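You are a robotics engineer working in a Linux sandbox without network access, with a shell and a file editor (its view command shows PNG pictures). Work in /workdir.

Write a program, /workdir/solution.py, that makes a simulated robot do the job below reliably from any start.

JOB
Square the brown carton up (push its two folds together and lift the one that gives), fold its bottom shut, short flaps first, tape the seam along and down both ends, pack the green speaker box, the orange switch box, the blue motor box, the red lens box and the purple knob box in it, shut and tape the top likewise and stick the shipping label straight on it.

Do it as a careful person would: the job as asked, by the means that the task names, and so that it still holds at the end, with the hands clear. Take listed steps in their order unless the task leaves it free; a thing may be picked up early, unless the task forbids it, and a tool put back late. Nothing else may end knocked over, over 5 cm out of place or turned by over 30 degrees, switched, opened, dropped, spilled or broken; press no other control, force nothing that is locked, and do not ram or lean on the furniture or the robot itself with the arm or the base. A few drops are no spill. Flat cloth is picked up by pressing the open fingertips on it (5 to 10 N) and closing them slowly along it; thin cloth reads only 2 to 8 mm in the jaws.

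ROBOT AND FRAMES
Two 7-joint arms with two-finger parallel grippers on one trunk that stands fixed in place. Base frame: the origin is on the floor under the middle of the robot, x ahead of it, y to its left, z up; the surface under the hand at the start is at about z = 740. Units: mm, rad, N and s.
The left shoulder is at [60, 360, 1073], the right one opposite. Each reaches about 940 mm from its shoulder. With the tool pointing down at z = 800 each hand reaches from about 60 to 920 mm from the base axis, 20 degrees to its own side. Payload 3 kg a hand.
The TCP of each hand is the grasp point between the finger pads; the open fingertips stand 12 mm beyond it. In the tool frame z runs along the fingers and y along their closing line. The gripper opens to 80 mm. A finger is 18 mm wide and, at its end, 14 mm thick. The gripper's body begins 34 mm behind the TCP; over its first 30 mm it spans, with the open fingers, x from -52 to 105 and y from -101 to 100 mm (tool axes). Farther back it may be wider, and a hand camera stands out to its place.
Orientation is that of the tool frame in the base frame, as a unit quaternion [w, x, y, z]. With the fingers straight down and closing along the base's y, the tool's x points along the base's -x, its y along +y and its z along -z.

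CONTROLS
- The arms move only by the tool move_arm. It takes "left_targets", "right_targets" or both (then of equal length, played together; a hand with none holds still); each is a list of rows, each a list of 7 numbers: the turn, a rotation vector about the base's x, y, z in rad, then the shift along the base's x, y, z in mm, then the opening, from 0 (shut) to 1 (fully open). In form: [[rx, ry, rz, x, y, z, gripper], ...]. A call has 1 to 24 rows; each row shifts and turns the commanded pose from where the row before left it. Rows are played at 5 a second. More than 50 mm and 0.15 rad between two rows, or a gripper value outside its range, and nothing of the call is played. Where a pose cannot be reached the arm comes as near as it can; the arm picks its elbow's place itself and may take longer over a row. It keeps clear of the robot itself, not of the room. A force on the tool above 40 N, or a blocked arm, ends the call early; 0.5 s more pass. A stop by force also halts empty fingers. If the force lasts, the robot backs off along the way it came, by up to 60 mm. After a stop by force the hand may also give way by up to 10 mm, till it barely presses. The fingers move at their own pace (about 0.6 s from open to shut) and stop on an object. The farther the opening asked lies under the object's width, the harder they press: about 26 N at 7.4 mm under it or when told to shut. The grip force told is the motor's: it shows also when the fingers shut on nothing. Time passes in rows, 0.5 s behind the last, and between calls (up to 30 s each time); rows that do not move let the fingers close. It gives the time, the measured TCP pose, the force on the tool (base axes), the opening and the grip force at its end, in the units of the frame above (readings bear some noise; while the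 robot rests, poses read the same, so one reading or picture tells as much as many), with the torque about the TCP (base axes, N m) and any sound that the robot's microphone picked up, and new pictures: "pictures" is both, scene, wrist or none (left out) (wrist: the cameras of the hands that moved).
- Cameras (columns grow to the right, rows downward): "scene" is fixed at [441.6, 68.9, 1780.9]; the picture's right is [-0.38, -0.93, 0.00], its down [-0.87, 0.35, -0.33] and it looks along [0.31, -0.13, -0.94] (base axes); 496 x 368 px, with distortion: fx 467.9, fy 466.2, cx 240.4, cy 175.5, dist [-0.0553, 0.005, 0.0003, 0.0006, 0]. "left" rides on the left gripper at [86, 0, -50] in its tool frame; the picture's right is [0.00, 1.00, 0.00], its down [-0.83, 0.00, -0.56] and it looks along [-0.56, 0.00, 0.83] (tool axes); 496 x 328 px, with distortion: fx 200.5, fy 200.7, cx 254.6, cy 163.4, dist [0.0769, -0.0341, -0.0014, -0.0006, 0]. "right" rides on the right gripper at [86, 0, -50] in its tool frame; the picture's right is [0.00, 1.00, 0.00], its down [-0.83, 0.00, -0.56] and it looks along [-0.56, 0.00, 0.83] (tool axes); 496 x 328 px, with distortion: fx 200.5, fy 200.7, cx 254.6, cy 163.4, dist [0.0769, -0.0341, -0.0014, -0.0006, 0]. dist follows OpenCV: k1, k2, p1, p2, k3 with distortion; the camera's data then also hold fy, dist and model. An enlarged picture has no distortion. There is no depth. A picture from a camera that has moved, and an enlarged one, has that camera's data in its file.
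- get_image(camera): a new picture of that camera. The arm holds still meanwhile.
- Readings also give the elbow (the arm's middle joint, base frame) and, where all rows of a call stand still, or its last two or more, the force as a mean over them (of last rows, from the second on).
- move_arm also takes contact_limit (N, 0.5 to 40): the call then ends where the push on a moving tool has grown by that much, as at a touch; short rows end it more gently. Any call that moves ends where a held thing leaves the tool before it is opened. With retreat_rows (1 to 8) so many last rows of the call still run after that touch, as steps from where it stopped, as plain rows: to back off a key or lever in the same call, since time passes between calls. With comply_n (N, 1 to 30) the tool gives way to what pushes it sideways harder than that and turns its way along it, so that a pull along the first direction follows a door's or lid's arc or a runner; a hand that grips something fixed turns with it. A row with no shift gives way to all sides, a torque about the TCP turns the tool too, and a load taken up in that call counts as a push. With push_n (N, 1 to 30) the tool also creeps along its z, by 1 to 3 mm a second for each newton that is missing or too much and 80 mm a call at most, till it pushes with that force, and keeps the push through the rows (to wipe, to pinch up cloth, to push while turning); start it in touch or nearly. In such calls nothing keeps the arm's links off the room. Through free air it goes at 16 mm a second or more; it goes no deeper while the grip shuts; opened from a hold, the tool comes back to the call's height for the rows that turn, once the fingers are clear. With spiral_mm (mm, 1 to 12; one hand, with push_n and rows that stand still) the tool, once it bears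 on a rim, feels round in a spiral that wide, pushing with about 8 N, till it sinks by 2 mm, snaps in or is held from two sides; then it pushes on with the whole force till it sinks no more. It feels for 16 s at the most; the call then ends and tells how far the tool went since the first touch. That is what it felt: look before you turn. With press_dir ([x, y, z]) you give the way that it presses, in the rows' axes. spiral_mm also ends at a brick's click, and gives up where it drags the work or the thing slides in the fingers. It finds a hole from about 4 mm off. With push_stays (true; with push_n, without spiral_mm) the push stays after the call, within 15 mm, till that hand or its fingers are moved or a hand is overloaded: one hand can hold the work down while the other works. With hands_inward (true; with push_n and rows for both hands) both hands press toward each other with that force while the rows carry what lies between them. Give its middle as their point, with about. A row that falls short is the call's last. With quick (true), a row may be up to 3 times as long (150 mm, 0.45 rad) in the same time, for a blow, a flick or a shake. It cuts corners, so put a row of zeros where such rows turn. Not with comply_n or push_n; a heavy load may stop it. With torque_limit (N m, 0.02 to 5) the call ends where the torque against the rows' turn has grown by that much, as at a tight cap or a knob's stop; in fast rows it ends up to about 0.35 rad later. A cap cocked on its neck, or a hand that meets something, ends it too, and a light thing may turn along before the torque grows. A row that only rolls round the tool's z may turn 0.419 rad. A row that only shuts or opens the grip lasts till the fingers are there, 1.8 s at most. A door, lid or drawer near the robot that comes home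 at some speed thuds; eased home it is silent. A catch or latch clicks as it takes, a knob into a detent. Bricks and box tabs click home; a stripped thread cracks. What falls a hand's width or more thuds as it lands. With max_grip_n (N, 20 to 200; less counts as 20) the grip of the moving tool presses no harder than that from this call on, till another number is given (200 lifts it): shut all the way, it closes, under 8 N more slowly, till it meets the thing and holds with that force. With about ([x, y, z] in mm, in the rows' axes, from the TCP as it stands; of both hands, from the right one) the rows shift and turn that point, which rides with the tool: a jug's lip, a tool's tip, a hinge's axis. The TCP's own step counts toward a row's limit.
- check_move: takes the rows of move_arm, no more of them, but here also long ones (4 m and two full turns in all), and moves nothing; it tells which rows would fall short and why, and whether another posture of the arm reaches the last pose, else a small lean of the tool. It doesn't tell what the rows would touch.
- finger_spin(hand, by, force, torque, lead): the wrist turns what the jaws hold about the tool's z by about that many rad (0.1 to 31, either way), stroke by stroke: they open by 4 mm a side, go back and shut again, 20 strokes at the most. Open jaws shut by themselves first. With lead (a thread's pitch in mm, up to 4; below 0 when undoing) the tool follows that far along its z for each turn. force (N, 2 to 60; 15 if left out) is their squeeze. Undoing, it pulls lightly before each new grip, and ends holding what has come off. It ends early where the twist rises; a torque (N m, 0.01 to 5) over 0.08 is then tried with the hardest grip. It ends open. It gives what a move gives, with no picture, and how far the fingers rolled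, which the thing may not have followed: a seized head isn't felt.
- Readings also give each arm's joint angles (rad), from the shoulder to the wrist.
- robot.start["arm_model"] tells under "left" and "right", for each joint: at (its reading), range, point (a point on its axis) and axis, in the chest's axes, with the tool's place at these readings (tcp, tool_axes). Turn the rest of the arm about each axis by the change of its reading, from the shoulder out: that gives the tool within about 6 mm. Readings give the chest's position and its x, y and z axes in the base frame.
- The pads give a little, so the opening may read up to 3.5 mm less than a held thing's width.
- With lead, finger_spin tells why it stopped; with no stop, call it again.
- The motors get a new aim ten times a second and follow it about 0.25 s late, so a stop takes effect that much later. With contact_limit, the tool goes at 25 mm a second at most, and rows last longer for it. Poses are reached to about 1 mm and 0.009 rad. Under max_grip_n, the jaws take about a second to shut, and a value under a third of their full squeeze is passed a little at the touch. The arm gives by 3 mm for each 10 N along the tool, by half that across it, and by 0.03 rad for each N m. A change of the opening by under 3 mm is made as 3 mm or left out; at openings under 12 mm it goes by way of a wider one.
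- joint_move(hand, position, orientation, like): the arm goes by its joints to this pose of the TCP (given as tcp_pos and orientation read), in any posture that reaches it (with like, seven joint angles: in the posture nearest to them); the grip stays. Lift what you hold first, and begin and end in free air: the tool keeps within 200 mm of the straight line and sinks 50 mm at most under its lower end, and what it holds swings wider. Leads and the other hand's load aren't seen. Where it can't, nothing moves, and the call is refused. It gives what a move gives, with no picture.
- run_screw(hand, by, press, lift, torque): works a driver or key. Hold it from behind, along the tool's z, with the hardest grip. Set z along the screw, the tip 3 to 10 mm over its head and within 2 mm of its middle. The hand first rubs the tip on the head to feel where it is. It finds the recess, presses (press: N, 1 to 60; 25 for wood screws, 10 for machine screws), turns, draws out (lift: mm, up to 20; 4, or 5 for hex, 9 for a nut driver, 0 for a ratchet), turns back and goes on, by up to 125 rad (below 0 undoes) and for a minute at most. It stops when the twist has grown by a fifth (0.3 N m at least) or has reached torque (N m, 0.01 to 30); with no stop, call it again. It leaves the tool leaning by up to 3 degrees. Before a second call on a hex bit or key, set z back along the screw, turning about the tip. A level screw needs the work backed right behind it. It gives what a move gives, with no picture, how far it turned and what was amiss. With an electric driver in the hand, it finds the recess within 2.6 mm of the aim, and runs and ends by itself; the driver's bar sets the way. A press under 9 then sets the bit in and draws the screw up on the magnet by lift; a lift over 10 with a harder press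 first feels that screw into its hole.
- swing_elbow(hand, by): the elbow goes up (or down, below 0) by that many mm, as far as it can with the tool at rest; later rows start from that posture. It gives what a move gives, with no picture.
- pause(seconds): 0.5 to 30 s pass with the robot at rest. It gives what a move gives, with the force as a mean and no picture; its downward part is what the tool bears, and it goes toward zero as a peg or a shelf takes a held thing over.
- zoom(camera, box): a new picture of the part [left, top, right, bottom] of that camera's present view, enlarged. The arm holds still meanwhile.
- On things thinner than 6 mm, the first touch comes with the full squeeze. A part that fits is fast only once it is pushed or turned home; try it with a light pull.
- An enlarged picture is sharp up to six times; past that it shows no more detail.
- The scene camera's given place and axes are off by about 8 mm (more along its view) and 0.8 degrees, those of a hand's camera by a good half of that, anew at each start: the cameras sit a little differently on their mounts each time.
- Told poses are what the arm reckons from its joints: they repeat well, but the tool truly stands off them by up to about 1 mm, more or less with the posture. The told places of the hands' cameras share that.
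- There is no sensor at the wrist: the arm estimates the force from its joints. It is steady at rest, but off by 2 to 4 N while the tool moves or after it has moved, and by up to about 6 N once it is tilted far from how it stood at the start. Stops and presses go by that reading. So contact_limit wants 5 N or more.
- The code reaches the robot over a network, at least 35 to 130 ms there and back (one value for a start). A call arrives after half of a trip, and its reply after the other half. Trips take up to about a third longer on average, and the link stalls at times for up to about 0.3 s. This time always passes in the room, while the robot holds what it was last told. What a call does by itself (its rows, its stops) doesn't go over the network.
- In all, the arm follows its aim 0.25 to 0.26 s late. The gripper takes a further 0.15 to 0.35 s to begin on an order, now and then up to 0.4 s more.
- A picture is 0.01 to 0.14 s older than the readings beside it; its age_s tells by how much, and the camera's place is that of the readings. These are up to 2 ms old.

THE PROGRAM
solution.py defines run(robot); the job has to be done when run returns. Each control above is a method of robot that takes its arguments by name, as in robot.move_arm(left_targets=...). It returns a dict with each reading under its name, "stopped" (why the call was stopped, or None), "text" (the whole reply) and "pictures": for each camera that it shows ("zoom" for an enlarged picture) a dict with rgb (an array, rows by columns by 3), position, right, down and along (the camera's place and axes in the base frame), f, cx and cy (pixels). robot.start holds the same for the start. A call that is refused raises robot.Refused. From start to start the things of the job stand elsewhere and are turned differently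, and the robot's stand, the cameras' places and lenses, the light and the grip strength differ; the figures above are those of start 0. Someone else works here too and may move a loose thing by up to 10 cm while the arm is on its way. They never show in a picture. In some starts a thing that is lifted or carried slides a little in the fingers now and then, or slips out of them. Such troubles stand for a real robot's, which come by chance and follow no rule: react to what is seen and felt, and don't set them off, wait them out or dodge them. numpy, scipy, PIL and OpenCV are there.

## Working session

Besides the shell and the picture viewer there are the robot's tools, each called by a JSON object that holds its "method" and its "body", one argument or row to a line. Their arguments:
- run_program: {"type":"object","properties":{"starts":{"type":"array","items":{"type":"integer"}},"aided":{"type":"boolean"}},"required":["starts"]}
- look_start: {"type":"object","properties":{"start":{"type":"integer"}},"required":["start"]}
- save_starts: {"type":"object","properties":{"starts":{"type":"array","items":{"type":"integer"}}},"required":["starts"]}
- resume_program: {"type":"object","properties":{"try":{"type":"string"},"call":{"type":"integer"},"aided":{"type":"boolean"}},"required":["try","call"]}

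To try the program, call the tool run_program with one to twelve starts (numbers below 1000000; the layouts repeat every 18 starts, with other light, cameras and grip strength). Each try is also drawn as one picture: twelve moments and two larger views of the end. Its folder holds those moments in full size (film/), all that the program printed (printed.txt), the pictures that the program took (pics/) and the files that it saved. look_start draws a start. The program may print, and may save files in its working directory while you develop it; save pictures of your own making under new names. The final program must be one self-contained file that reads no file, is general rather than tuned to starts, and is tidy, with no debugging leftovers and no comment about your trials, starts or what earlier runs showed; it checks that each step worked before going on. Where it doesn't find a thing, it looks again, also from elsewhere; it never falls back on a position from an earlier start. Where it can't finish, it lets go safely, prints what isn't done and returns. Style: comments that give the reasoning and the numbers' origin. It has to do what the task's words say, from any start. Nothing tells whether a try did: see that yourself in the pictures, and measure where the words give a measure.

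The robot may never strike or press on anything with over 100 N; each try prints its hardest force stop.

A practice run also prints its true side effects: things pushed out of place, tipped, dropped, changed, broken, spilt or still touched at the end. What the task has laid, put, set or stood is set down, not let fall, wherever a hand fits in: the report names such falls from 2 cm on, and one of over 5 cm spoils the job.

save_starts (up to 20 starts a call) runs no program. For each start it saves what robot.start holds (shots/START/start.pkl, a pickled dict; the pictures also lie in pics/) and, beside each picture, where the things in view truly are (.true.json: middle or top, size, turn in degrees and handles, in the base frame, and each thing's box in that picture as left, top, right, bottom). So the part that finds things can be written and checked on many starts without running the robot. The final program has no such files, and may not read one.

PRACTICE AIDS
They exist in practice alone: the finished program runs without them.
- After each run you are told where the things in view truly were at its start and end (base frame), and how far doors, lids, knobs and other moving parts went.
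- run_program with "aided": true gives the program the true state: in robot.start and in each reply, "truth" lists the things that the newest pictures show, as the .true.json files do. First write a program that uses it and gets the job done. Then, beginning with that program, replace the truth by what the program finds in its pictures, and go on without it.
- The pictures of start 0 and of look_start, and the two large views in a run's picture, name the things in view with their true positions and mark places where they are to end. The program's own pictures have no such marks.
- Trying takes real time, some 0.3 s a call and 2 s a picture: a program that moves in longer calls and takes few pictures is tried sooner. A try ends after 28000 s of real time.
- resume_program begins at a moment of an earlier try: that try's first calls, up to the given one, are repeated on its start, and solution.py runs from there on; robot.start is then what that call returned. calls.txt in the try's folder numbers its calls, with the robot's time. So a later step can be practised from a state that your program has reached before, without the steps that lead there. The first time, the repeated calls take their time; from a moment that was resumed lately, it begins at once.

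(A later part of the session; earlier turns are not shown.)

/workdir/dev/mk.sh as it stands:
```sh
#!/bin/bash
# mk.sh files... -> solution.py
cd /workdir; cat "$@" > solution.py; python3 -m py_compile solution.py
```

```bash
cd /workdir; wc -l src/*.py; cat dev/b.sh; ls runs | tail -20
```

```text
  177 src/a_core.py
  204 src/b_eyes.py
  292 src/c_carton.py
  103 src/d_tape.py
  124 src/e_boxes.py
   79 src/f_label.py
  145 src/g_job.py
 1124 total
#!/bin/bash
# b.sh "args of drive" -> dev build of solution.py
cd /workdir; printf '\n\ndef run(robot):\n    drive(robot, %s)\n' "$1" > tmp/run.py
dev/mk.sh src/a_core.py src/b_eyes.py src/c_carton.py src/d_tape.py src/e_boxes.py src/f_label.py src/g_job.py dev/dbg.py ${2} tmp/run.py
056_start10
056_start11
056_start2
056_start3
056_start4
056_start5
056_start6
056_start7
056_start8
056_start9
057_start12
058_start12
059_start12
060_start12
061_start0
061_start13
061_start17
061_start3
061_start7
061_start9
```

```bash
cd /workdir; cat src/a_core.py
```

```text
import itertools

import cv2
import numpy as np
from scipy.ndimage import map_coordinates
from scipy.optimize import least_squares
from scipy.spatial.transform import Rotation

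EX, EY, EZ = np.eye(3)
HANDS = ("left", "right")
SIDE = {"left": 1, "right": -1}
SHOULDER = {hand: np.array([60.0, 360.0 * SIDE[hand], 1073.0]) for hand in HANDS}
TABLE = 740.0
HOME_JOINTS = 0.1, 0.2, 0.05, 1.85, 0, 1.1, 0.25


class Trouble(Exception):
    """A step did not work and could not be put right."""


# ---------------------------------------------------------------- geometry

def vec(*values):
    return np.array(values, float)


def level(point, z=0):
    """The point moved plumb to a height."""
    return vec(point[0], point[1], z)


def unit(v):
    return np.asarray(v, float) / np.linalg.norm(v)


def sind(deg):
    return np.sin(np.radians(deg))


def cosd(deg):
    return np.cos(np.radians(deg))


def heading(deg):
    """Level unit vector, so many degrees to the left of straight ahead."""
    return vec(cosd(deg), sind(deg), 0)


def bearing_of(v):
    return np.degrees(np.arctan2(v[1], v[0]))


def wrap(deg, period=360):
    return (deg + period / 2) % period - period / 2


def turn(axis, deg):
    return Rotation.from_rotvec(unit(axis) * np.radians(deg)).as_matrix()


def tool(along, camera_side):
    """Tool axes with the fingers along one direction and the camera toward another."""
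    z = unit(along)
    x = unit(camera_side - z * np.dot(camera_side, z))
    return np.column_stack([x, np.cross(z, x), z])


def upright(camera_side, pitch=0):
    """Fingers down, then swung toward the camera's side by pitch degrees."""
    return tool(-EZ * cosd(pitch) + camera_side * sind(pitch),
                camera_side * cosd(pitch) + EZ * sind(pitch))


def placed(point, axes, part, grip=None):
    """The waypoint that puts a part of the tool (given in tool axes) on a point."""
    return point - axes @ part, axes, grip


def both(pose, *stops):
    """Waypoints for both hands from one rule, pose(hand, *stop)."""
    return {hand: [pose(hand, *stop) for stop in stops] for hand in HANDS}


# ---------------------------------------------------------------- the arms

class Arms:
    """Moves both hands through waypoints (position, axes, opening) and keeps the readings."""

    def __init__(self, robot):
        self.robot = robot
        self.reading = robot.start
        self.sounds = ""
        self.aim = {}
        self.grip = {}
        for hand in HANDS:
            self.grip[hand] = min(1.0, self.width(hand) / 80)
            self.aim[hand] = (self.position(hand), self.axes(hand))

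    def note(self, reply):
        if "left_tcp_pos" in reply:
            self.reading = reply
        self.sounds += "".join(line for line in reply["text"].split("\n") if line.startswith("heard"))
        return reply

    def position(self, hand):
        return vec(*self.reading[hand + "_tcp_pos"])

    def axes(self, hand):
        w, x, y, z = self.reading[hand + "_orientation"]
        return Rotation.from_quat([x, y, z, w]).as_matrix()

    def force(self, hand):
        return vec(*(self.reading.get(hand + "_mean force") or self.reading[hand + "_contact_force"]))

    def width(self, hand):
        return self.reading[hand + "_grip_width"]

    def move(self, left=None, right=None, step=45, swing=0.14, may_stop=False, **options):
        """Play waypoints, both hands in step. None in a waypoint keeps what was.
        Returns False if a touch or the arm's reach ended the move, where that is allowed."""
        ways = {hand: way for hand, way in zip(HANDS, (left, right)) if way}
        rows = {hand: [] for hand in ways}
        for k in range(max(map(len, ways.values()))):
            legs = {}
            for hand, way in ways.items():
                point, axes, grip = (tuple(way[k]) + (None,))[:3] if k < len(way) else (None,) * 3
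                old_point, old_axes = self.aim[hand]
                point = old_point if point is None else point
                axes = old_axes if axes is None else axes
                if grip is not None:
                    self.grip[hand] = grip
                legs[hand] = np.r_[Rotation.from_matrix(axes @ old_axes.T).as_rotvec(), point - old_point]
                self.aim[hand] = (point, axes)
            count = max(1, *(int(np.ceil(max(np.linalg.norm(leg[:3]) / swing, np.linalg.norm(leg[3:]) / step)))
                             for leg in legs.values()))
            for hand, leg in legs.items():
                rows[hand] += [(leg / count).tolist() + [float(self.grip[hand])]] * count
        for first in range(0, len(rows[hand]), 24):
            targets = {hand + "_targets": rows[hand][first:first + 24] for hand in rows}
            reply = self.note(self.robot.move_arm(pictures="none", **targets, **options))
            if reply["stopped"] or "out of reach" in reply["text"]:
                for hand in ways:
                    self.aim[hand] = (self.position(hand), self.axes(hand))
                if may_stop:
                    return False
                raise Trouble("a move was cut short (%s)" % (reply["stopped"] or "out of reach"))
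        return True

    def one(self, hand, *way, **options):
        return self.move(**{hand: way}, **options)

    def shift(self, hand, by, grip=None, **options):
        return self.one(hand, (self.aim[hand][0] + by, None, grip), **options)

    def set_grip(self, hand, grip):
        self.one(hand, (None, None, grip), (None, None), (None, None))

    def rest(self, seconds=0.5):
        self.note(self.robot.pause(seconds=seconds))

    def posture(self, hand, point, axes, joints):
        """Go by the joints into a known posture: the elbow drifts in straight moves."""
        x, y, z, w = Rotation.from_matrix(axes).as_quat().tolist()
        self.note(self.robot.joint_move(hand=hand, position=point.tolist(),
                                        orientation=[w, x, y, z], like=list(joints)))
        self.aim[hand] = (point, axes)

    def home(self, *hands):
        """Raise the hands, unwind their wrists and bring them to the robot's sides, elbows up."""
        for hand in hands:
            point, axes = self.aim[hand]
            place = vec(670, 300 * SIDE[hand], 1060)
            roll = np.degrees(self.reading[hand + "_joint angles"][6] - HOME_JOINTS[6]) * SIDE[hand]
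            high = level(point, max(point[2], 1000))
            self.one(hand, (high, axes), *[(high + (place - high) * part, axes @ turn(EZ, roll * part)) for part in (0.33, 0.67, 1)],
                     (place, upright(-EX)), may_stop=True)
            self.posture(hand, place, upright(-EX), HOME_JOINTS)
```

```bash
cd /workdir; cat src/b_eyes.py
```

```text
# ---------------------------------------------------------------- seeing

CAMERA, CAMERA_LEAN = vec(86, 0, -50), 34.2   # a hand camera's place on the tool, and its lean to the fingers


def looking(target, bearing, tilt, distance):
    """The waypoint from which a hand's camera faces a bearing and sees a point, tilt degrees off plumb."""
    sight = heading(bearing) * sind(tilt) - EZ * cosd(tilt)
    return placed(target - sight * distance, upright(-heading(bearing), CAMERA_LEAN - tilt), CAMERA, 1.0)


class View:
    """One picture of a hand's camera, freed of distortion."""

    def __init__(self, hand, picture):
        self.hand = hand
        self.lens = np.array([[picture["f"], 0, picture["cx"]], [0, picture["fy"], picture["cy"]], [0, 0, 1]])
        self.rgb = cv2.undistort(np.asarray(picture["rgb"]), self.lens, vec(*picture["dist"]))
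        self.told = vec(*picture["position"]), np.column_stack([picture[k] for k in ("right", "down", "along")])
        self.place, self.axes = self.told
        # Known pixels: inside the picture and clear of the open fingers in its lowest third.
        self.known = cv2.erode(self.rgb.any(axis=2).astype(np.uint8), np.ones((5, 5)), borderValue=0) > 0
        for side in (1, -1):
            finger = vec((68, 64), (112, 64), (215, 175), (110, 175), (68, 110)) * (side, 1) + self.lens[:2, 2]
            self.known &= cv2.fillPoly(np.zeros(self.known.shape), [finger.astype(np.int32)], 1) == 0

    def mount(self, error):
        """Allow for how the camera sits on its mount: a shift and a turn, in its own axes."""
        place, axes = self.told
        self.place, self.axes = place + axes @ error[:3], axes @ Rotation.from_rotvec(error[3:]).as_matrix()
        return self

    def project(self, points):
        seen = (points - self.place) @ self.axes @ self.lens.T
        return seen[..., :2] / np.maximum(seen[..., 2:], 1)

    def rays(self, pixels):
        return np.c_[pixels, np.ones(len(pixels))] @ np.linalg.inv(self.lens).T @ self.axes.T

    def on_level(self, pixels, z):
        rays = self.rays(pixels)
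        return self.place + rays * (z - self.place[2]) / np.minimum(rays[:, 2:], -0.05)


def calibrate(views):
    """How both cameras sit on their mounts. Two rays to one spot of the room must meet."""
    sift, spots = cv2.SIFT_create(contrastThreshold=0.02), []
    for view in views:
        keys, looks = sift.detectAndCompute(cv2.cvtColor(view.rgb, cv2.COLOR_RGB2GRAY), view.known.astype(np.uint8))
        spots.append((vec(*[key.pt for key in keys]), looks))
    pairs = []
    for i, j in itertools.combinations(range(len(views)), 2):
        same = np.array([(a.queryIdx, a.trainIdx) for a, b in cv2.BFMatcher().knnMatch(spots[i][1], spots[j][1], k=2)
                         if a.distance < 0.75 * b.distance])
        if len(same) > 5:
            pairs.append((views[i], views[j], spots[i][0][same[:, 0]], spots[j][0][same[:, 1]]))
    # The mounts are good to about 3 mm and 0.3 degrees on each axis: that is the unit of the unknowns.
    spread = np.repeat([3, np.radians(0.3)], 3)

    def misses(errors):
        for view in views:
            view.mount(errors.reshape(2, 6)[HANDS.index(view.hand)] * spread)
        pixels = []
        for one, other, here, there in pairs:
            a, b, base = one.rays(here), other.rays(there), unit(other.place - one.place)
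            slope = np.hypot(np.linalg.norm(np.cross(base, a), axis=1), np.linalg.norm(np.cross(base, b), axis=1))
            pixels.append(np.cross(a, b) @ base / slope * one.lens[0, 0])
        return np.concatenate(pixels)

    errors = np.zeros(12)
    for scale in (2, 1, 0.4):
        weights = 1 / (1 + (misses(errors) / scale) ** 2)
        errors = least_squares(lambda e: np.r_[misses(e) * weights / scale / 2, e], errors).x
    misses(errors)
    return dict(zip(HANDS, errors.reshape(2, 6) * spread))


# Hue (degrees, from and to) and saturation (percent, from and to) of each colour.
COLOURS = {"green": (95, 165, 30, 100), "orange": (12, 26, 58, 100), "blue": (205, 242, 38, 100),
           "red": (-18, 11, 42, 100), "purple": (252, 305, 28, 100), "brown": (20, 42, 32, 100)}


def coloured(view, colour):
    hue, saturation, value = np.moveaxis(cv2.cvtColor(cv2.GaussianBlur(view.rgb, (3, 3), 0.7).astype(np.float32),
                                                      cv2.COLOR_RGB2HSV), 2, 0)
    first, last, least, most = COLOURS[colour]
    return ((hue - first) % 360 < last - first) & (least < saturation * 100) & (saturation * 100 <= most) & (value > 22)


def blobs(mask, smallest=25):
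    closed = cv2.morphologyEx(mask.astype(np.uint8), cv2.MORPH_CLOSE, np.ones((3, 3)))
    found = cv2.findContours(closed, cv2.RETR_EXTERNAL, cv2.CHAIN_APPROX_NONE)[0]
    return [blob for blob in found if cv2.contourArea(blob) >= smallest]


def filled(view, shapes):
    mask = np.zeros(view.known.shape, np.uint8)
    for shape in shapes:
        cv2.fillPoly(mask, [shape], 1)
    return mask


def depth_map(mask):
    """For each pixel, how far inside the mask it lies; below zero outside."""
    inside, outside = (cv2.distanceTransform(m, cv2.DIST_L2, cv2.DIST_MASK_PRECISE) for m in (mask, 1 - mask))
    return np.clip(inside.astype(float) - outside + 0.5 - mask, -60, 60)


def sample(image, pixels):
    return map_coordinates(image, [pixels[..., 1], pixels[..., 0]], order=1, mode="nearest")


def outline(view, parts):
    """Points on the outline of a thing made of convex parts, as weights on the parts' corners."""
    pixels = view.project(np.vstack(parts))
    corner, weights, hulls, first = np.eye(len(pixels)), [], [], 0
    for part in parts:
        hull = first + cv2.convexHull(pixels[first:first + len(part)].astype(np.float32), returnPoints=False)[:, 0]
        hulls.append(np.round(pixels[hull]).astype(np.int32))
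        for a, b in zip(hull, np.roll(hull, 1)):
            count = int(min(np.linalg.norm(pixels[a] - pixels[b]), 400) / 3) + 1
            weights += [corner[a] * t + corner[b] * (1 - t) for t in (np.arange(count) + 0.5) / count]
        first += len(part)
    weights = np.array(weights)
    at, whole = view.project(weights @ np.vstack(parts)), filled(view, blobs(filled(view, hulls)))
    return weights[(sample(depth_map(whole), at) < 1.6) & (sample(view.known * 1.0, at) > 0.99)]


def fit(views, masks, shape, guess, scales=(6, 2, 1)):
    """Lay the outline of shape(numbers) on the edge of the masks.
    Gives the numbers, and the share of the outline that lies within 2 pixels of an edge."""
    maps, numbers = [depth_map(mask) for mask in masks], np.r_[guess, 0.0]
    for scale in scales:
        outlines = [outline(view, shape(numbers[:-1])) for view in views]
        if sum(map(len, outlines)) < 15:
            return guess, 0.0

        def misses(trial):
            # The last number takes up the blur, which makes a mask a little too fat or too thin.
            corners = np.vstack(shape(trial[:-1]))
            off = [sample(m, view.project(w @ corners)) - np.tanh(trial[-1]) for view, m, w in zip(views, maps, outlines)]
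            return np.concatenate(off + [(trial - np.r_[guess, 0]) * 0.01])

        found = least_squares(misses, numbers, loss="cauchy", f_scale=scale, max_nfev=25)
        numbers = found.x
    return numbers[:-1], float(np.mean(abs(found.fun[:-len(numbers)]) < 2))


def block(xs, ys, zs):
    return vec(*itertools.product(xs, ys, zs))


def posed(parts, x, y, yaw):
    return [part @ turn(EZ, yaw).T + (x, y, 0) for part in parts]


def best_fit(views, masks, shape, guesses, enough=0.85):
    """The best fit from several first guesses, which are tried until one is good enough."""
    best = None, 0.0
    for guess in guesses:
        best = max(best, fit(views, masks, shape, vec(*guess)), key=lambda found: found[1])
        if best[1] > enough:
            break
    return best


def middle_of(view, blob, z):
    moments = cv2.moments(blob)
    return view.on_level(vec((moments["m10"], moments["m01"])) / moments["m00"], z)[0]


class Eyes:
    """Takes pictures with the hands' cameras."""

    def __init__(self, arms):
        self.arms = arms
        self.errors = {hand: np.zeros(6) for hand in HANDS}

    def view(self, hand):
        picture = self.arms.note(self.arms.robot.get_image(camera=hand))["pictures"][hand]
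        return View(hand, picture).mount(self.errors[hand])

    def survey(self):
        """Look over the whole table with both hands, and calibrate their cameras on the way."""
        def pose(hand, x, y, z, bearing, tilt, distance):
            return looking(vec(x, y * SIDE[hand], z), bearing * SIDE[hand], tilt, distance)

        stops = ((800, 330, 740, 35, 35, 430), (760, 260, 740, 0, 30, 480), (900, 150, 800, 0, 55, 400),
                 (820, 60, 740, -40, 35, 430), (760, 40, 740, -80, 30, 400))
        for hand in reversed(HANDS):
            self.arms.posture(hand, *pose(hand, *stops[0])[:2], (0.15, 0.25, 0.05, 1.8, 0, 1.05, 0.8))
        views = []
        for stop in stops:
            self.arms.move(**both(pose, stop))
            views += [self.view(hand) for hand in HANDS]
        self.errors = calibrate(views)
        return views

    def overview(self, point, hands=HANDS, bearing=65, tilt=38):
        """Raise the hands and look at a point from its left and its right."""
        self.arms.home(*hands)
        self.arms.move(**{hand: [looking(point, -bearing * SIDE[hand], tilt, 400)] for hand in hands})
        return [self.view(hand) for hand in hands]
```

```bash
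cd /workdir; cat src/c_carton.py
```

```text
# ---------------------------------------------------------------- the carton: its shape, and finding it

# The carton's measures. Its hinges lie on the inner faces; heights count from the walls' middle.
HALF_LONG, HALF_WIDE, BOARD = 110.0, 75.0, 3.5
SHORT_HINGE, LONG_HINGE, FLAP = 46.0, 50.5, 76.0
SHUT_END, OPEN_END = LONG_HINGE + BOARD, LONG_HINGE + FLAP
# The seam points 115 degrees to the left during the work: with the seam square to the robot,
# the right wrist would pass through its straight posture as it tapes.
SEAM = 115.0
STANDING, SHUT = (0, 0, 0, 0), (90, 90, 90, 90)   # flap angles: left, right, far, near


class Carton:
    """The standing carton's own frame: along the seam to the left, across it to the far side, and up."""

    def __init__(self, centre, seam, foot, flaps=SHUT):
        self.centre, self.seam, self.foot, self.flaps = level(centre), seam, foot, flaps
        self.along, self.far = heading(seam), heading(seam - 90)

    def at(self, along, far, up):
        """foot is how far the lower end stands out from the walls' middle."""
        return self.centre + self.along * along + self.far * far + EZ * (TABLE + self.foot + up)

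    def short_flap(self, hand):
        """Hinge and outward direction of the upper short flap on that hand's side."""
        return self.at(HALF_LONG * SIDE[hand], 0, SHORT_HINGE), self.along * SIDE[hand]

    def long_flap(self, hand):
        """The same for the long flap that the hand works: the far one is the left hand's."""
        return self.at(0, HALF_WIDE * SIDE[hand], LONG_HINGE), self.far * SIDE[hand]

    def parts(self):
        body = vec(*[self.at(*corner) for corner in block((-HALF_LONG - BOARD, HALF_LONG + BOARD),
                                                          (-HALF_WIDE - BOARD, HALF_WIDE + BOARD), (-self.foot, LONG_HINGE))])
        hinges = [self.short_flap(hand) + (HALF_WIDE,) for hand in HANDS] + [self.long_flap(hand) + (HALF_LONG,) for hand in HANDS]
        return [body] + [vec(*[on_flap(hinge, out, angle, radius, off) + np.cross(EZ, out) * side
                               for radius, off, side in block((0, FLAP), (0, BOARD), (3 - half, half - 3))])
                         for (hinge, out, half), angle in zip(hinges, self.flaps)]


def on_flap(hinge, out, angle, radius, off):
    """A point that far from the hinge and off the inner face of a flap. Angle 0 stands, 90 is shut."""
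    return hinge + (EZ * cosd(angle) - out * sind(angle)) * radius + (out * cosd(angle) + EZ * sind(angle)) * off


def find_card(views, shape, guess, height):
    """Fit a shape of the carton (x, y, turn, ...) to the brown in the views, also if it was moved."""
    found = [blobs(coloured(view, "brown"), 1500) for view in views]
    guesses = [guess]
    for view, large in zip(views, found):
        if large:
            shift = middle_of(view, max(large, key=cv2.contourArea), height) - np.vstack(shape(guess)).mean(axis=0)
            guesses += [np.r_[guess[:3] + vec(*shift[:2], twist), guess[3:]] for twist in (0, 25, -25)]
    return best_fit(views, [filled(view, large) for view, large in zip(views, found)], shape, guesses, 0.75)


def flat_shape(numbers):
    """The flat carton about the middle of the long wall that lies on the table; its x points to the right."""
    return posed([block((-107, 107), (-OPEN_END, OPEN_END), (TABLE, TABLE + 4)),
                  block((-107, 257), (5 - OPEN_END, OPEN_END - 5), (TABLE + 4, TABLE + 7)),
                  block((43, 257), (-OPEN_END, OPEN_END), (TABLE + 9, TABLE + 12.5))], *numbers)


def lying_shape(far_end):
    """The carton on a long wall, an open end toward the robot; the last number is its lean to the left."""
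    def shape(numbers):
        tube = block((-OPEN_END + 2, far_end), (-HALF_LONG - BOARD, HALF_LONG + BOARD), (-HALF_WIDE - BOARD, HALF_WIDE + BOARD))
        tube = tube @ vec(EX, EY, EY * sind(numbers[3]) + EZ * cosd(numbers[3]))
        return posed([tube + EZ * (TABLE - tube[:, 2].min())], *numbers[:3])
    return shape


def standing_shape(foot):
    """The standing carton: x, y, the seam's bearing and the angles of the four upper flaps."""
    return lambda numbers: Carton(numbers, numbers[2], foot, numbers[3:]).parts()


# ---------------------------------------------------------------- the carton: handling it

FLAT_PLACE = vec(665, 55, -90)   # x, y and turn at which both arms have room to square the carton up


def slide_flat(arms, flat):
    """Press on the flat carton's walls with both hands and slide it to its place."""
    def pose(hand, part, up):
        x, y, yaw = flat + (FLAT_PLACE - flat) * part
        point = vec(x, y, TABLE + 2 * BOARD + up) + heading(yaw) * (75 - 145 * SIDE[hand])
        return placed(point, upright(heading(yaw - 90), -14), vec(5, 0, 12), 0)

    arms.move(**both(pose, (0, 140), (0, 15)))
    arms.move(**both(pose, (0, -3)), step=6); say(arms, 'pressed')
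    arms.move(**both(pose, *[(part, -3) for part in np.linspace(0, 1, 18)]), step=15); say(arms, 'slid')
    arms.move(**both(pose, (1, 15), (1, 140)))


def square_up(arms, flat):
    """Push the two folds together, lift the right one and bend the walls on past square."""
    right = heading(flat[2])
    ahead = np.cross(EZ, right)
    down = upright(-ahead)

    def at(u, up):
        return level(flat, TABLE + up) + right * u

    def stopper(inward, up=1.8, swing=0, lean=2):
        # The corner of the shut left fingertips, on the left fold.
        axes = turn(ahead, -lean) @ turn(EZ, -swing) @ down
        return placed(at(inward - HALF_LONG, up) + ahead * 9, axes, vec(-9, -14, 12), 0)

    def lifter(angle, shift=0, less=0, squeeze=0):
        # The edge of the shut right fingertips, on the arc of the fold that rises.
        fold = (2 * HALF_WIDE - less) * vec(cosd(angle), sind(angle))
        fold -= unit(fold + (2 * HALF_LONG, 0)) * squeeze
        return placed(at(HALF_LONG + shift + fold[0], 4.5 + fold[1]), turn(ahead, 10) @ down, vec(0, 14, 12), 0)

    def press(*stops):
        # Each hand is aimed squeeze mm into the card: 2 N for each.
        arms.move(left=[stopper(squeeze, swing=swing, lean=2 * (swing == 0)) for _, squeeze, swing in stops],
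                  right=[lifter(angle, squeeze=squeeze) for angle, squeeze, _ in stops])

    arms.move(left=[stopper(-20, 100), stopper(-8, 7), stopper(-2)],
              right=[(lifter(2, 30)[0] + EZ * 90, lifter(2)[1], 0), lifter(4, 8), lifter(2, 2)])
    press((2, 7, 0), (2, 7, 0))
    press(*[(angle, 9, 0) for angle in (3, 4, 6, 8, 11, 14, 17, 20, 24)]); say(arms, 'sq24', peeked(arms))
    press((24, 3.5, 0), (24, 3.5, 0))
    # The left hand's body would meet the rising wall: it turns its narrow side to it, later leans away.
    press(*[(24, 3.5, swing) for swing in np.linspace(7.5, 90, 12)])
    press(*[(angle, 3, 90) for angle in range(28, 49, 4)]); say(arms, 'sq48', peeked(arms))

    def raised(hand, angle, more=0):
        shift = np.interp(angle, (48, 52, 72), (0, 50, 140))
        if hand == "right":
            return lifter(angle, shift, np.interp(angle, (48, 70), (3, 1)) + more)
        lean = max(0, angle - 49)
        up = max(2.3 + 20 * sind(lean), 106 * sind(lean) - 61 * cosd(lean) + 5)   # the camera clears the table
        inward = shift + 220 - np.sqrt(220 ** 2 - up ** 2) + np.interp(angle, (48, 90), (2.5, -1.5))
        return stopper(inward, up, 90, lean)

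    arms.move(**both(raised, *[(angle,) for angle in (49, 50, 51, *range(52, 85, 4))]), step=15); say(arms, 'sq84', peeked(arms))
    arms.move(**both(raised, (88, 2), (92, 2), (95, 2), (95, 4), (95, 4)), step=15); say(arms, 'sq95', peeked(arms))
    point = arms.aim["left"][0]
    arms.one("left", *[(point - right * away + EZ * up, None)
                       for away, up in ((4, -2), (8, -3), (8, -3), (15, 5), (60, 70), (120, 220))])
    # The creases spring back by about 48 degrees, so the walls go on to 135.
    arms.one("right", *[raised("right", angle, 3) for angle in np.linspace(98, 135, 12)]); say(arms, 'sq135', peeked(arms))
    arms.rest(6)
    arms.one("right", *[raised("right", angle, 1 if angle > 100 else -1) for angle in np.linspace(132, 75, 18)])
    arms.shift("right", right * 30 + EZ * 150)
    return np.r_[at(115, 0)[:2], flat[2] + 90, 0]


def stand_up(arms, lying, foot, spot):
    """Pinch the upper flap of the lying carton, swing it upright and set it on the spot."""
    middle, yaw = level(lying), lying[2]
    pinch = vec(-(OPEN_END - 13), HALF_WIDE * sind(lying[3]), HALF_WIDE + BOARD / 2)

    def pose(angle, lift, grip, back=0):
        frame = turn(EZ, yaw + (SEAM - 90 - yaw) * angle / 90) @ turn(EY, angle)
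        height = foot * sind(angle) + (HALF_WIDE + BOARD) * cosd(angle) + lift
        centre = middle + (spot - middle) * angle / 90 + EZ * (TABLE + height)
        return centre + frame @ (pinch - EX * back), tool(frame[:, 0], frame[:, 1]), grip

    point, axes, _ = pose(0, 0, 0.5, 50)
    arms.one("left", (point + EZ * 130, turn(axes[:, 0], 45) @ axes, 0.5), (point, axes), pose(0, 0, 0.5))
    arms.set_grip("left", 0); say(arms, 'pinched', arms.width('left'))
    arms.one("left", pose(0, 10, 0), *[pose(angle, 20, 0) for angle in range(6, 91, 6)])
    arms.one("left", pose(90, 0, 0), step=5); say(arms, 'stood', arms.width('left'))
    arms.set_grip("left", 0.3)
    arms.one("left", pose(90, 90, 0.3))


def turn_carton(arms, carton, first, last, spot):
    """Take the shut carton between the open fingertips of both hands, turn it and bring it to the spot.
    first and last are the bearings of the line between the hands."""
    half = HALF_LONG if abs(wrap(first - carton.seam, 180)) < 45 else HALF_WIDE

    def pose(hand, part, gap, height):
        out = heading(first + (last - first) * part) * SIDE[hand]
        point = carton.at(0, 0, SHUT_END + height) + (spot - carton.centre) * part + out * (half + BOARD + gap)
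        return placed(point, upright(out, -6), vec(-9, 0, 8), 0.9)

    arms.move(**both(pose, (0, 30, 60), (0, 30, -20)))
    arms.move(**both(pose, (0, -2, -20)), step=8)
    arms.move(**both(pose, *[(part, -2, -20) for part in np.linspace(0, 1, int(abs(last - first) / 6) + 3)]), step=15)
    arms.move(**both(pose, (1, 10, -20)), step=6)
    arms.move(**both(pose, (1, 30, 60)))
    return Carton(spot, carton.seam + last - first, carton.foot)


def tip_over(arms, carton):
    """Lay the carton, which stands on its top flaps with the seam across, on its far side."""
    def pose(hand, angle, gap, back=0):
        out, ahead = carton.along * SIDE[hand], turn(carton.along, angle) @ carton.far
        height = OPEN_END * cosd(angle) + (HALF_WIDE + BOARD) * sind(angle) + 14 * min(1, 5 * sind(2 * angle))
        middle = carton.centre + carton.far * angle / 3 + EZ * (TABLE + height)
        point = middle + out * (HALF_LONG + BOARD + gap) - ahead * (HALF_WIDE - 18 + back)
        return placed(point, tool(ahead * cosd(6) - out * sind(6), out), vec(-9, 0, 8), 0.75)

    def above(hand, pitch, far, up):
        axes = tool(turn(carton.along, pitch) @ carton.far, carton.along * SIDE[hand])
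        return carton.at(175 * SIDE[hand], far, up), axes, 0.75

    arms.move(**both(above, (90, -50, 135), (45, -70, 95), (0, -80, 35)))
    arms.move(**both(pose, (0, 30)))
    arms.move(**both(pose, (0, -3)), step=8)
    arms.move(**both(pose, *[(angle, -3) for angle in (3, 6, *range(12, 85, 6), 87, 90)])); say(arms, 'tipped')
    arms.move(**both(pose, (90, 10)), step=6)
    arms.move(**both(pose, (90, 30, 100)))
    return np.r_[(carton.centre + carton.far * 30)[:2], carton.seam - 90, 0]


def spread_flaps(arms, carton):
    """Bend the top flaps out, opposite ones together so that the light carton stays."""
    def short(hand, angle, up=0):
        hinge, out = carton.short_flap(hand)
        return placed(on_flap(hinge, out, angle, 56, -6) + EZ * up, upright(out), vec(5, 0, 8), 0)

    def long(hand, angle, up=0):
        hinge, out = carton.long_flap(hand)
        pitch = np.interp(angle, (-90, 0), (10, -10) if hand == "left" else (-15, -20))
        return placed(on_flap(hinge, out, angle, 56, -6) + EZ * up, upright(out, pitch), vec(5, 0, 8), 0)

    for pose, most in ((short, -108), (long, -95)):
        arms.move(**both(pose, (6, 60), (6,), *[(angle,) for angle in np.linspace(0, most, 12)]))
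        arms.rest(4)
        arms.move(**both(pose, *[(angle,) for angle in np.linspace(most, -35, 8)], (-35, 70)))


def rising(angle):
    """The way (angle, up, away) of a fingertip that raises a flap from its angle to upright."""
    first = min(angle - 6, -12)
    return [(first, 90, 16), (first, 0, 16), *[(angle,) for angle in np.arange(first, -3, 10)]]


def fold_short_flaps(arms, carton, deepest):
    """Fold both short flaps in past shut and let the creases set. The inner finger of each open hand does it."""
    def pose(hand, angle, up=0, away=0):
        hinge, out = carton.short_flap(hand)
        if angle < 0:
            point = on_flap(hinge, out, angle, FLAP, 0) + out * 2 - EZ * 17
        else:
            point = on_flap(hinge, out, angle, max(44, 58 - angle / 2), 2) - EZ * 14 * min(0, cosd(angle))
        return placed(point + EZ * up + out * away, upright(carton.far * SIDE[hand], 10), vec(0, 54, 12), 1.0)

    arms.move(**both(pose, *rising(min(carton.flaps[:2])), *[(angle,) for angle in np.linspace(0, deepest, 12)]))
    arms.rest(12); say(arms, 'shorts', peeked(arms))
    arms.move(**both(pose, (110,), (90,), (70,), (50,), (50, 70)))


def fold_long_flaps(arms, carton, empty):
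    """Fold the long flaps over the short ones."""
    def hold_shorts(up):
        return placed(carton.at(0, -42, SHORT_HINGE + up), upright(-carton.far, -4), vec(0, 0, 12), 1.0)

    def pose(hand, angle, up=0, away=0):
        hinge, out = carton.long_flap(hand)
        if angle < 0:
            point = on_flap(hinge, out, angle, FLAP, 0) + out * 6 - EZ * 15
        else:
            point = on_flap(hinge, out, angle, max(52, 60 - angle / 3), 6)
        pitch = np.interp(angle, (-70, 0, 64), (8, -5, -35) if hand == "left" else (0, -5, -35))
        return placed(point + EZ * up + out * away + carton.along * 35, upright(out, pitch), vec(-5, 0, 8), 0)

    far, near = rising(carton.flaps[2]), rising(carton.flaps[3])
    arms.move(**{hand: [(arms.aim[hand][0] + (carton.along + carton.far) * 60 * SIDE[hand], None)] for hand in HANDS})
    if empty:
        arms.move(**both(pose, *rising(min(carton.flaps[2:]))))
        lead = np.interp(range(0, 73, 9), (0, 36, 72), (0, 36, 80))
    else:
        arms.move(left=[pose("left", *far[0])], right=[hold_shorts(95)])
        arms.one("right", hold_shorts(45), hold_shorts(-2), step=12); say(arms, 'hold', peeked(arms))
        arms.one("left", *[pose("left", *stop) for stop in far[1:]], *[pose("left", angle) for angle in range(0, 65, 8)])
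        arms.one("right", hold_shorts(95), *[pose("right", *stop) for stop in near]); say(arms, 'near', peeked(arms))
        lead = np.interp(range(0, 73, 9), (54, 72), (64, 80))
    arms.move(left=[pose("left", angle) for angle in lead], right=[pose("right", angle) for angle in range(0, 73, 9)])
    arms.move(left=[pose("left", 84)], right=[pose("right", 86)], step=3)
    arms.rest(10); say(arms, 'longs', peeked(arms))
    arms.move(**both(pose, (70,), (50,), (30,), (30, 60, 20)))


def on_seam(carton, up):
    """The left fingertips on both long flaps at the seam's left end, with the hand out of the gun's way."""
    axes = tool(-carton.along * cosd(40) - EZ * sind(40), EZ)
    return placed(carton.at(85, 0, SHUT_END + up), axes, vec(-9, 0, 10), 0.75)


def hold_seam(arms, carton):
    arms.home("left")
    arms.one("left", on_seam(carton, 160), on_seam(carton, 60))
    arms.one("left", on_seam(carton, -3), step=8); say(arms, 'held', peeked(arms))
```

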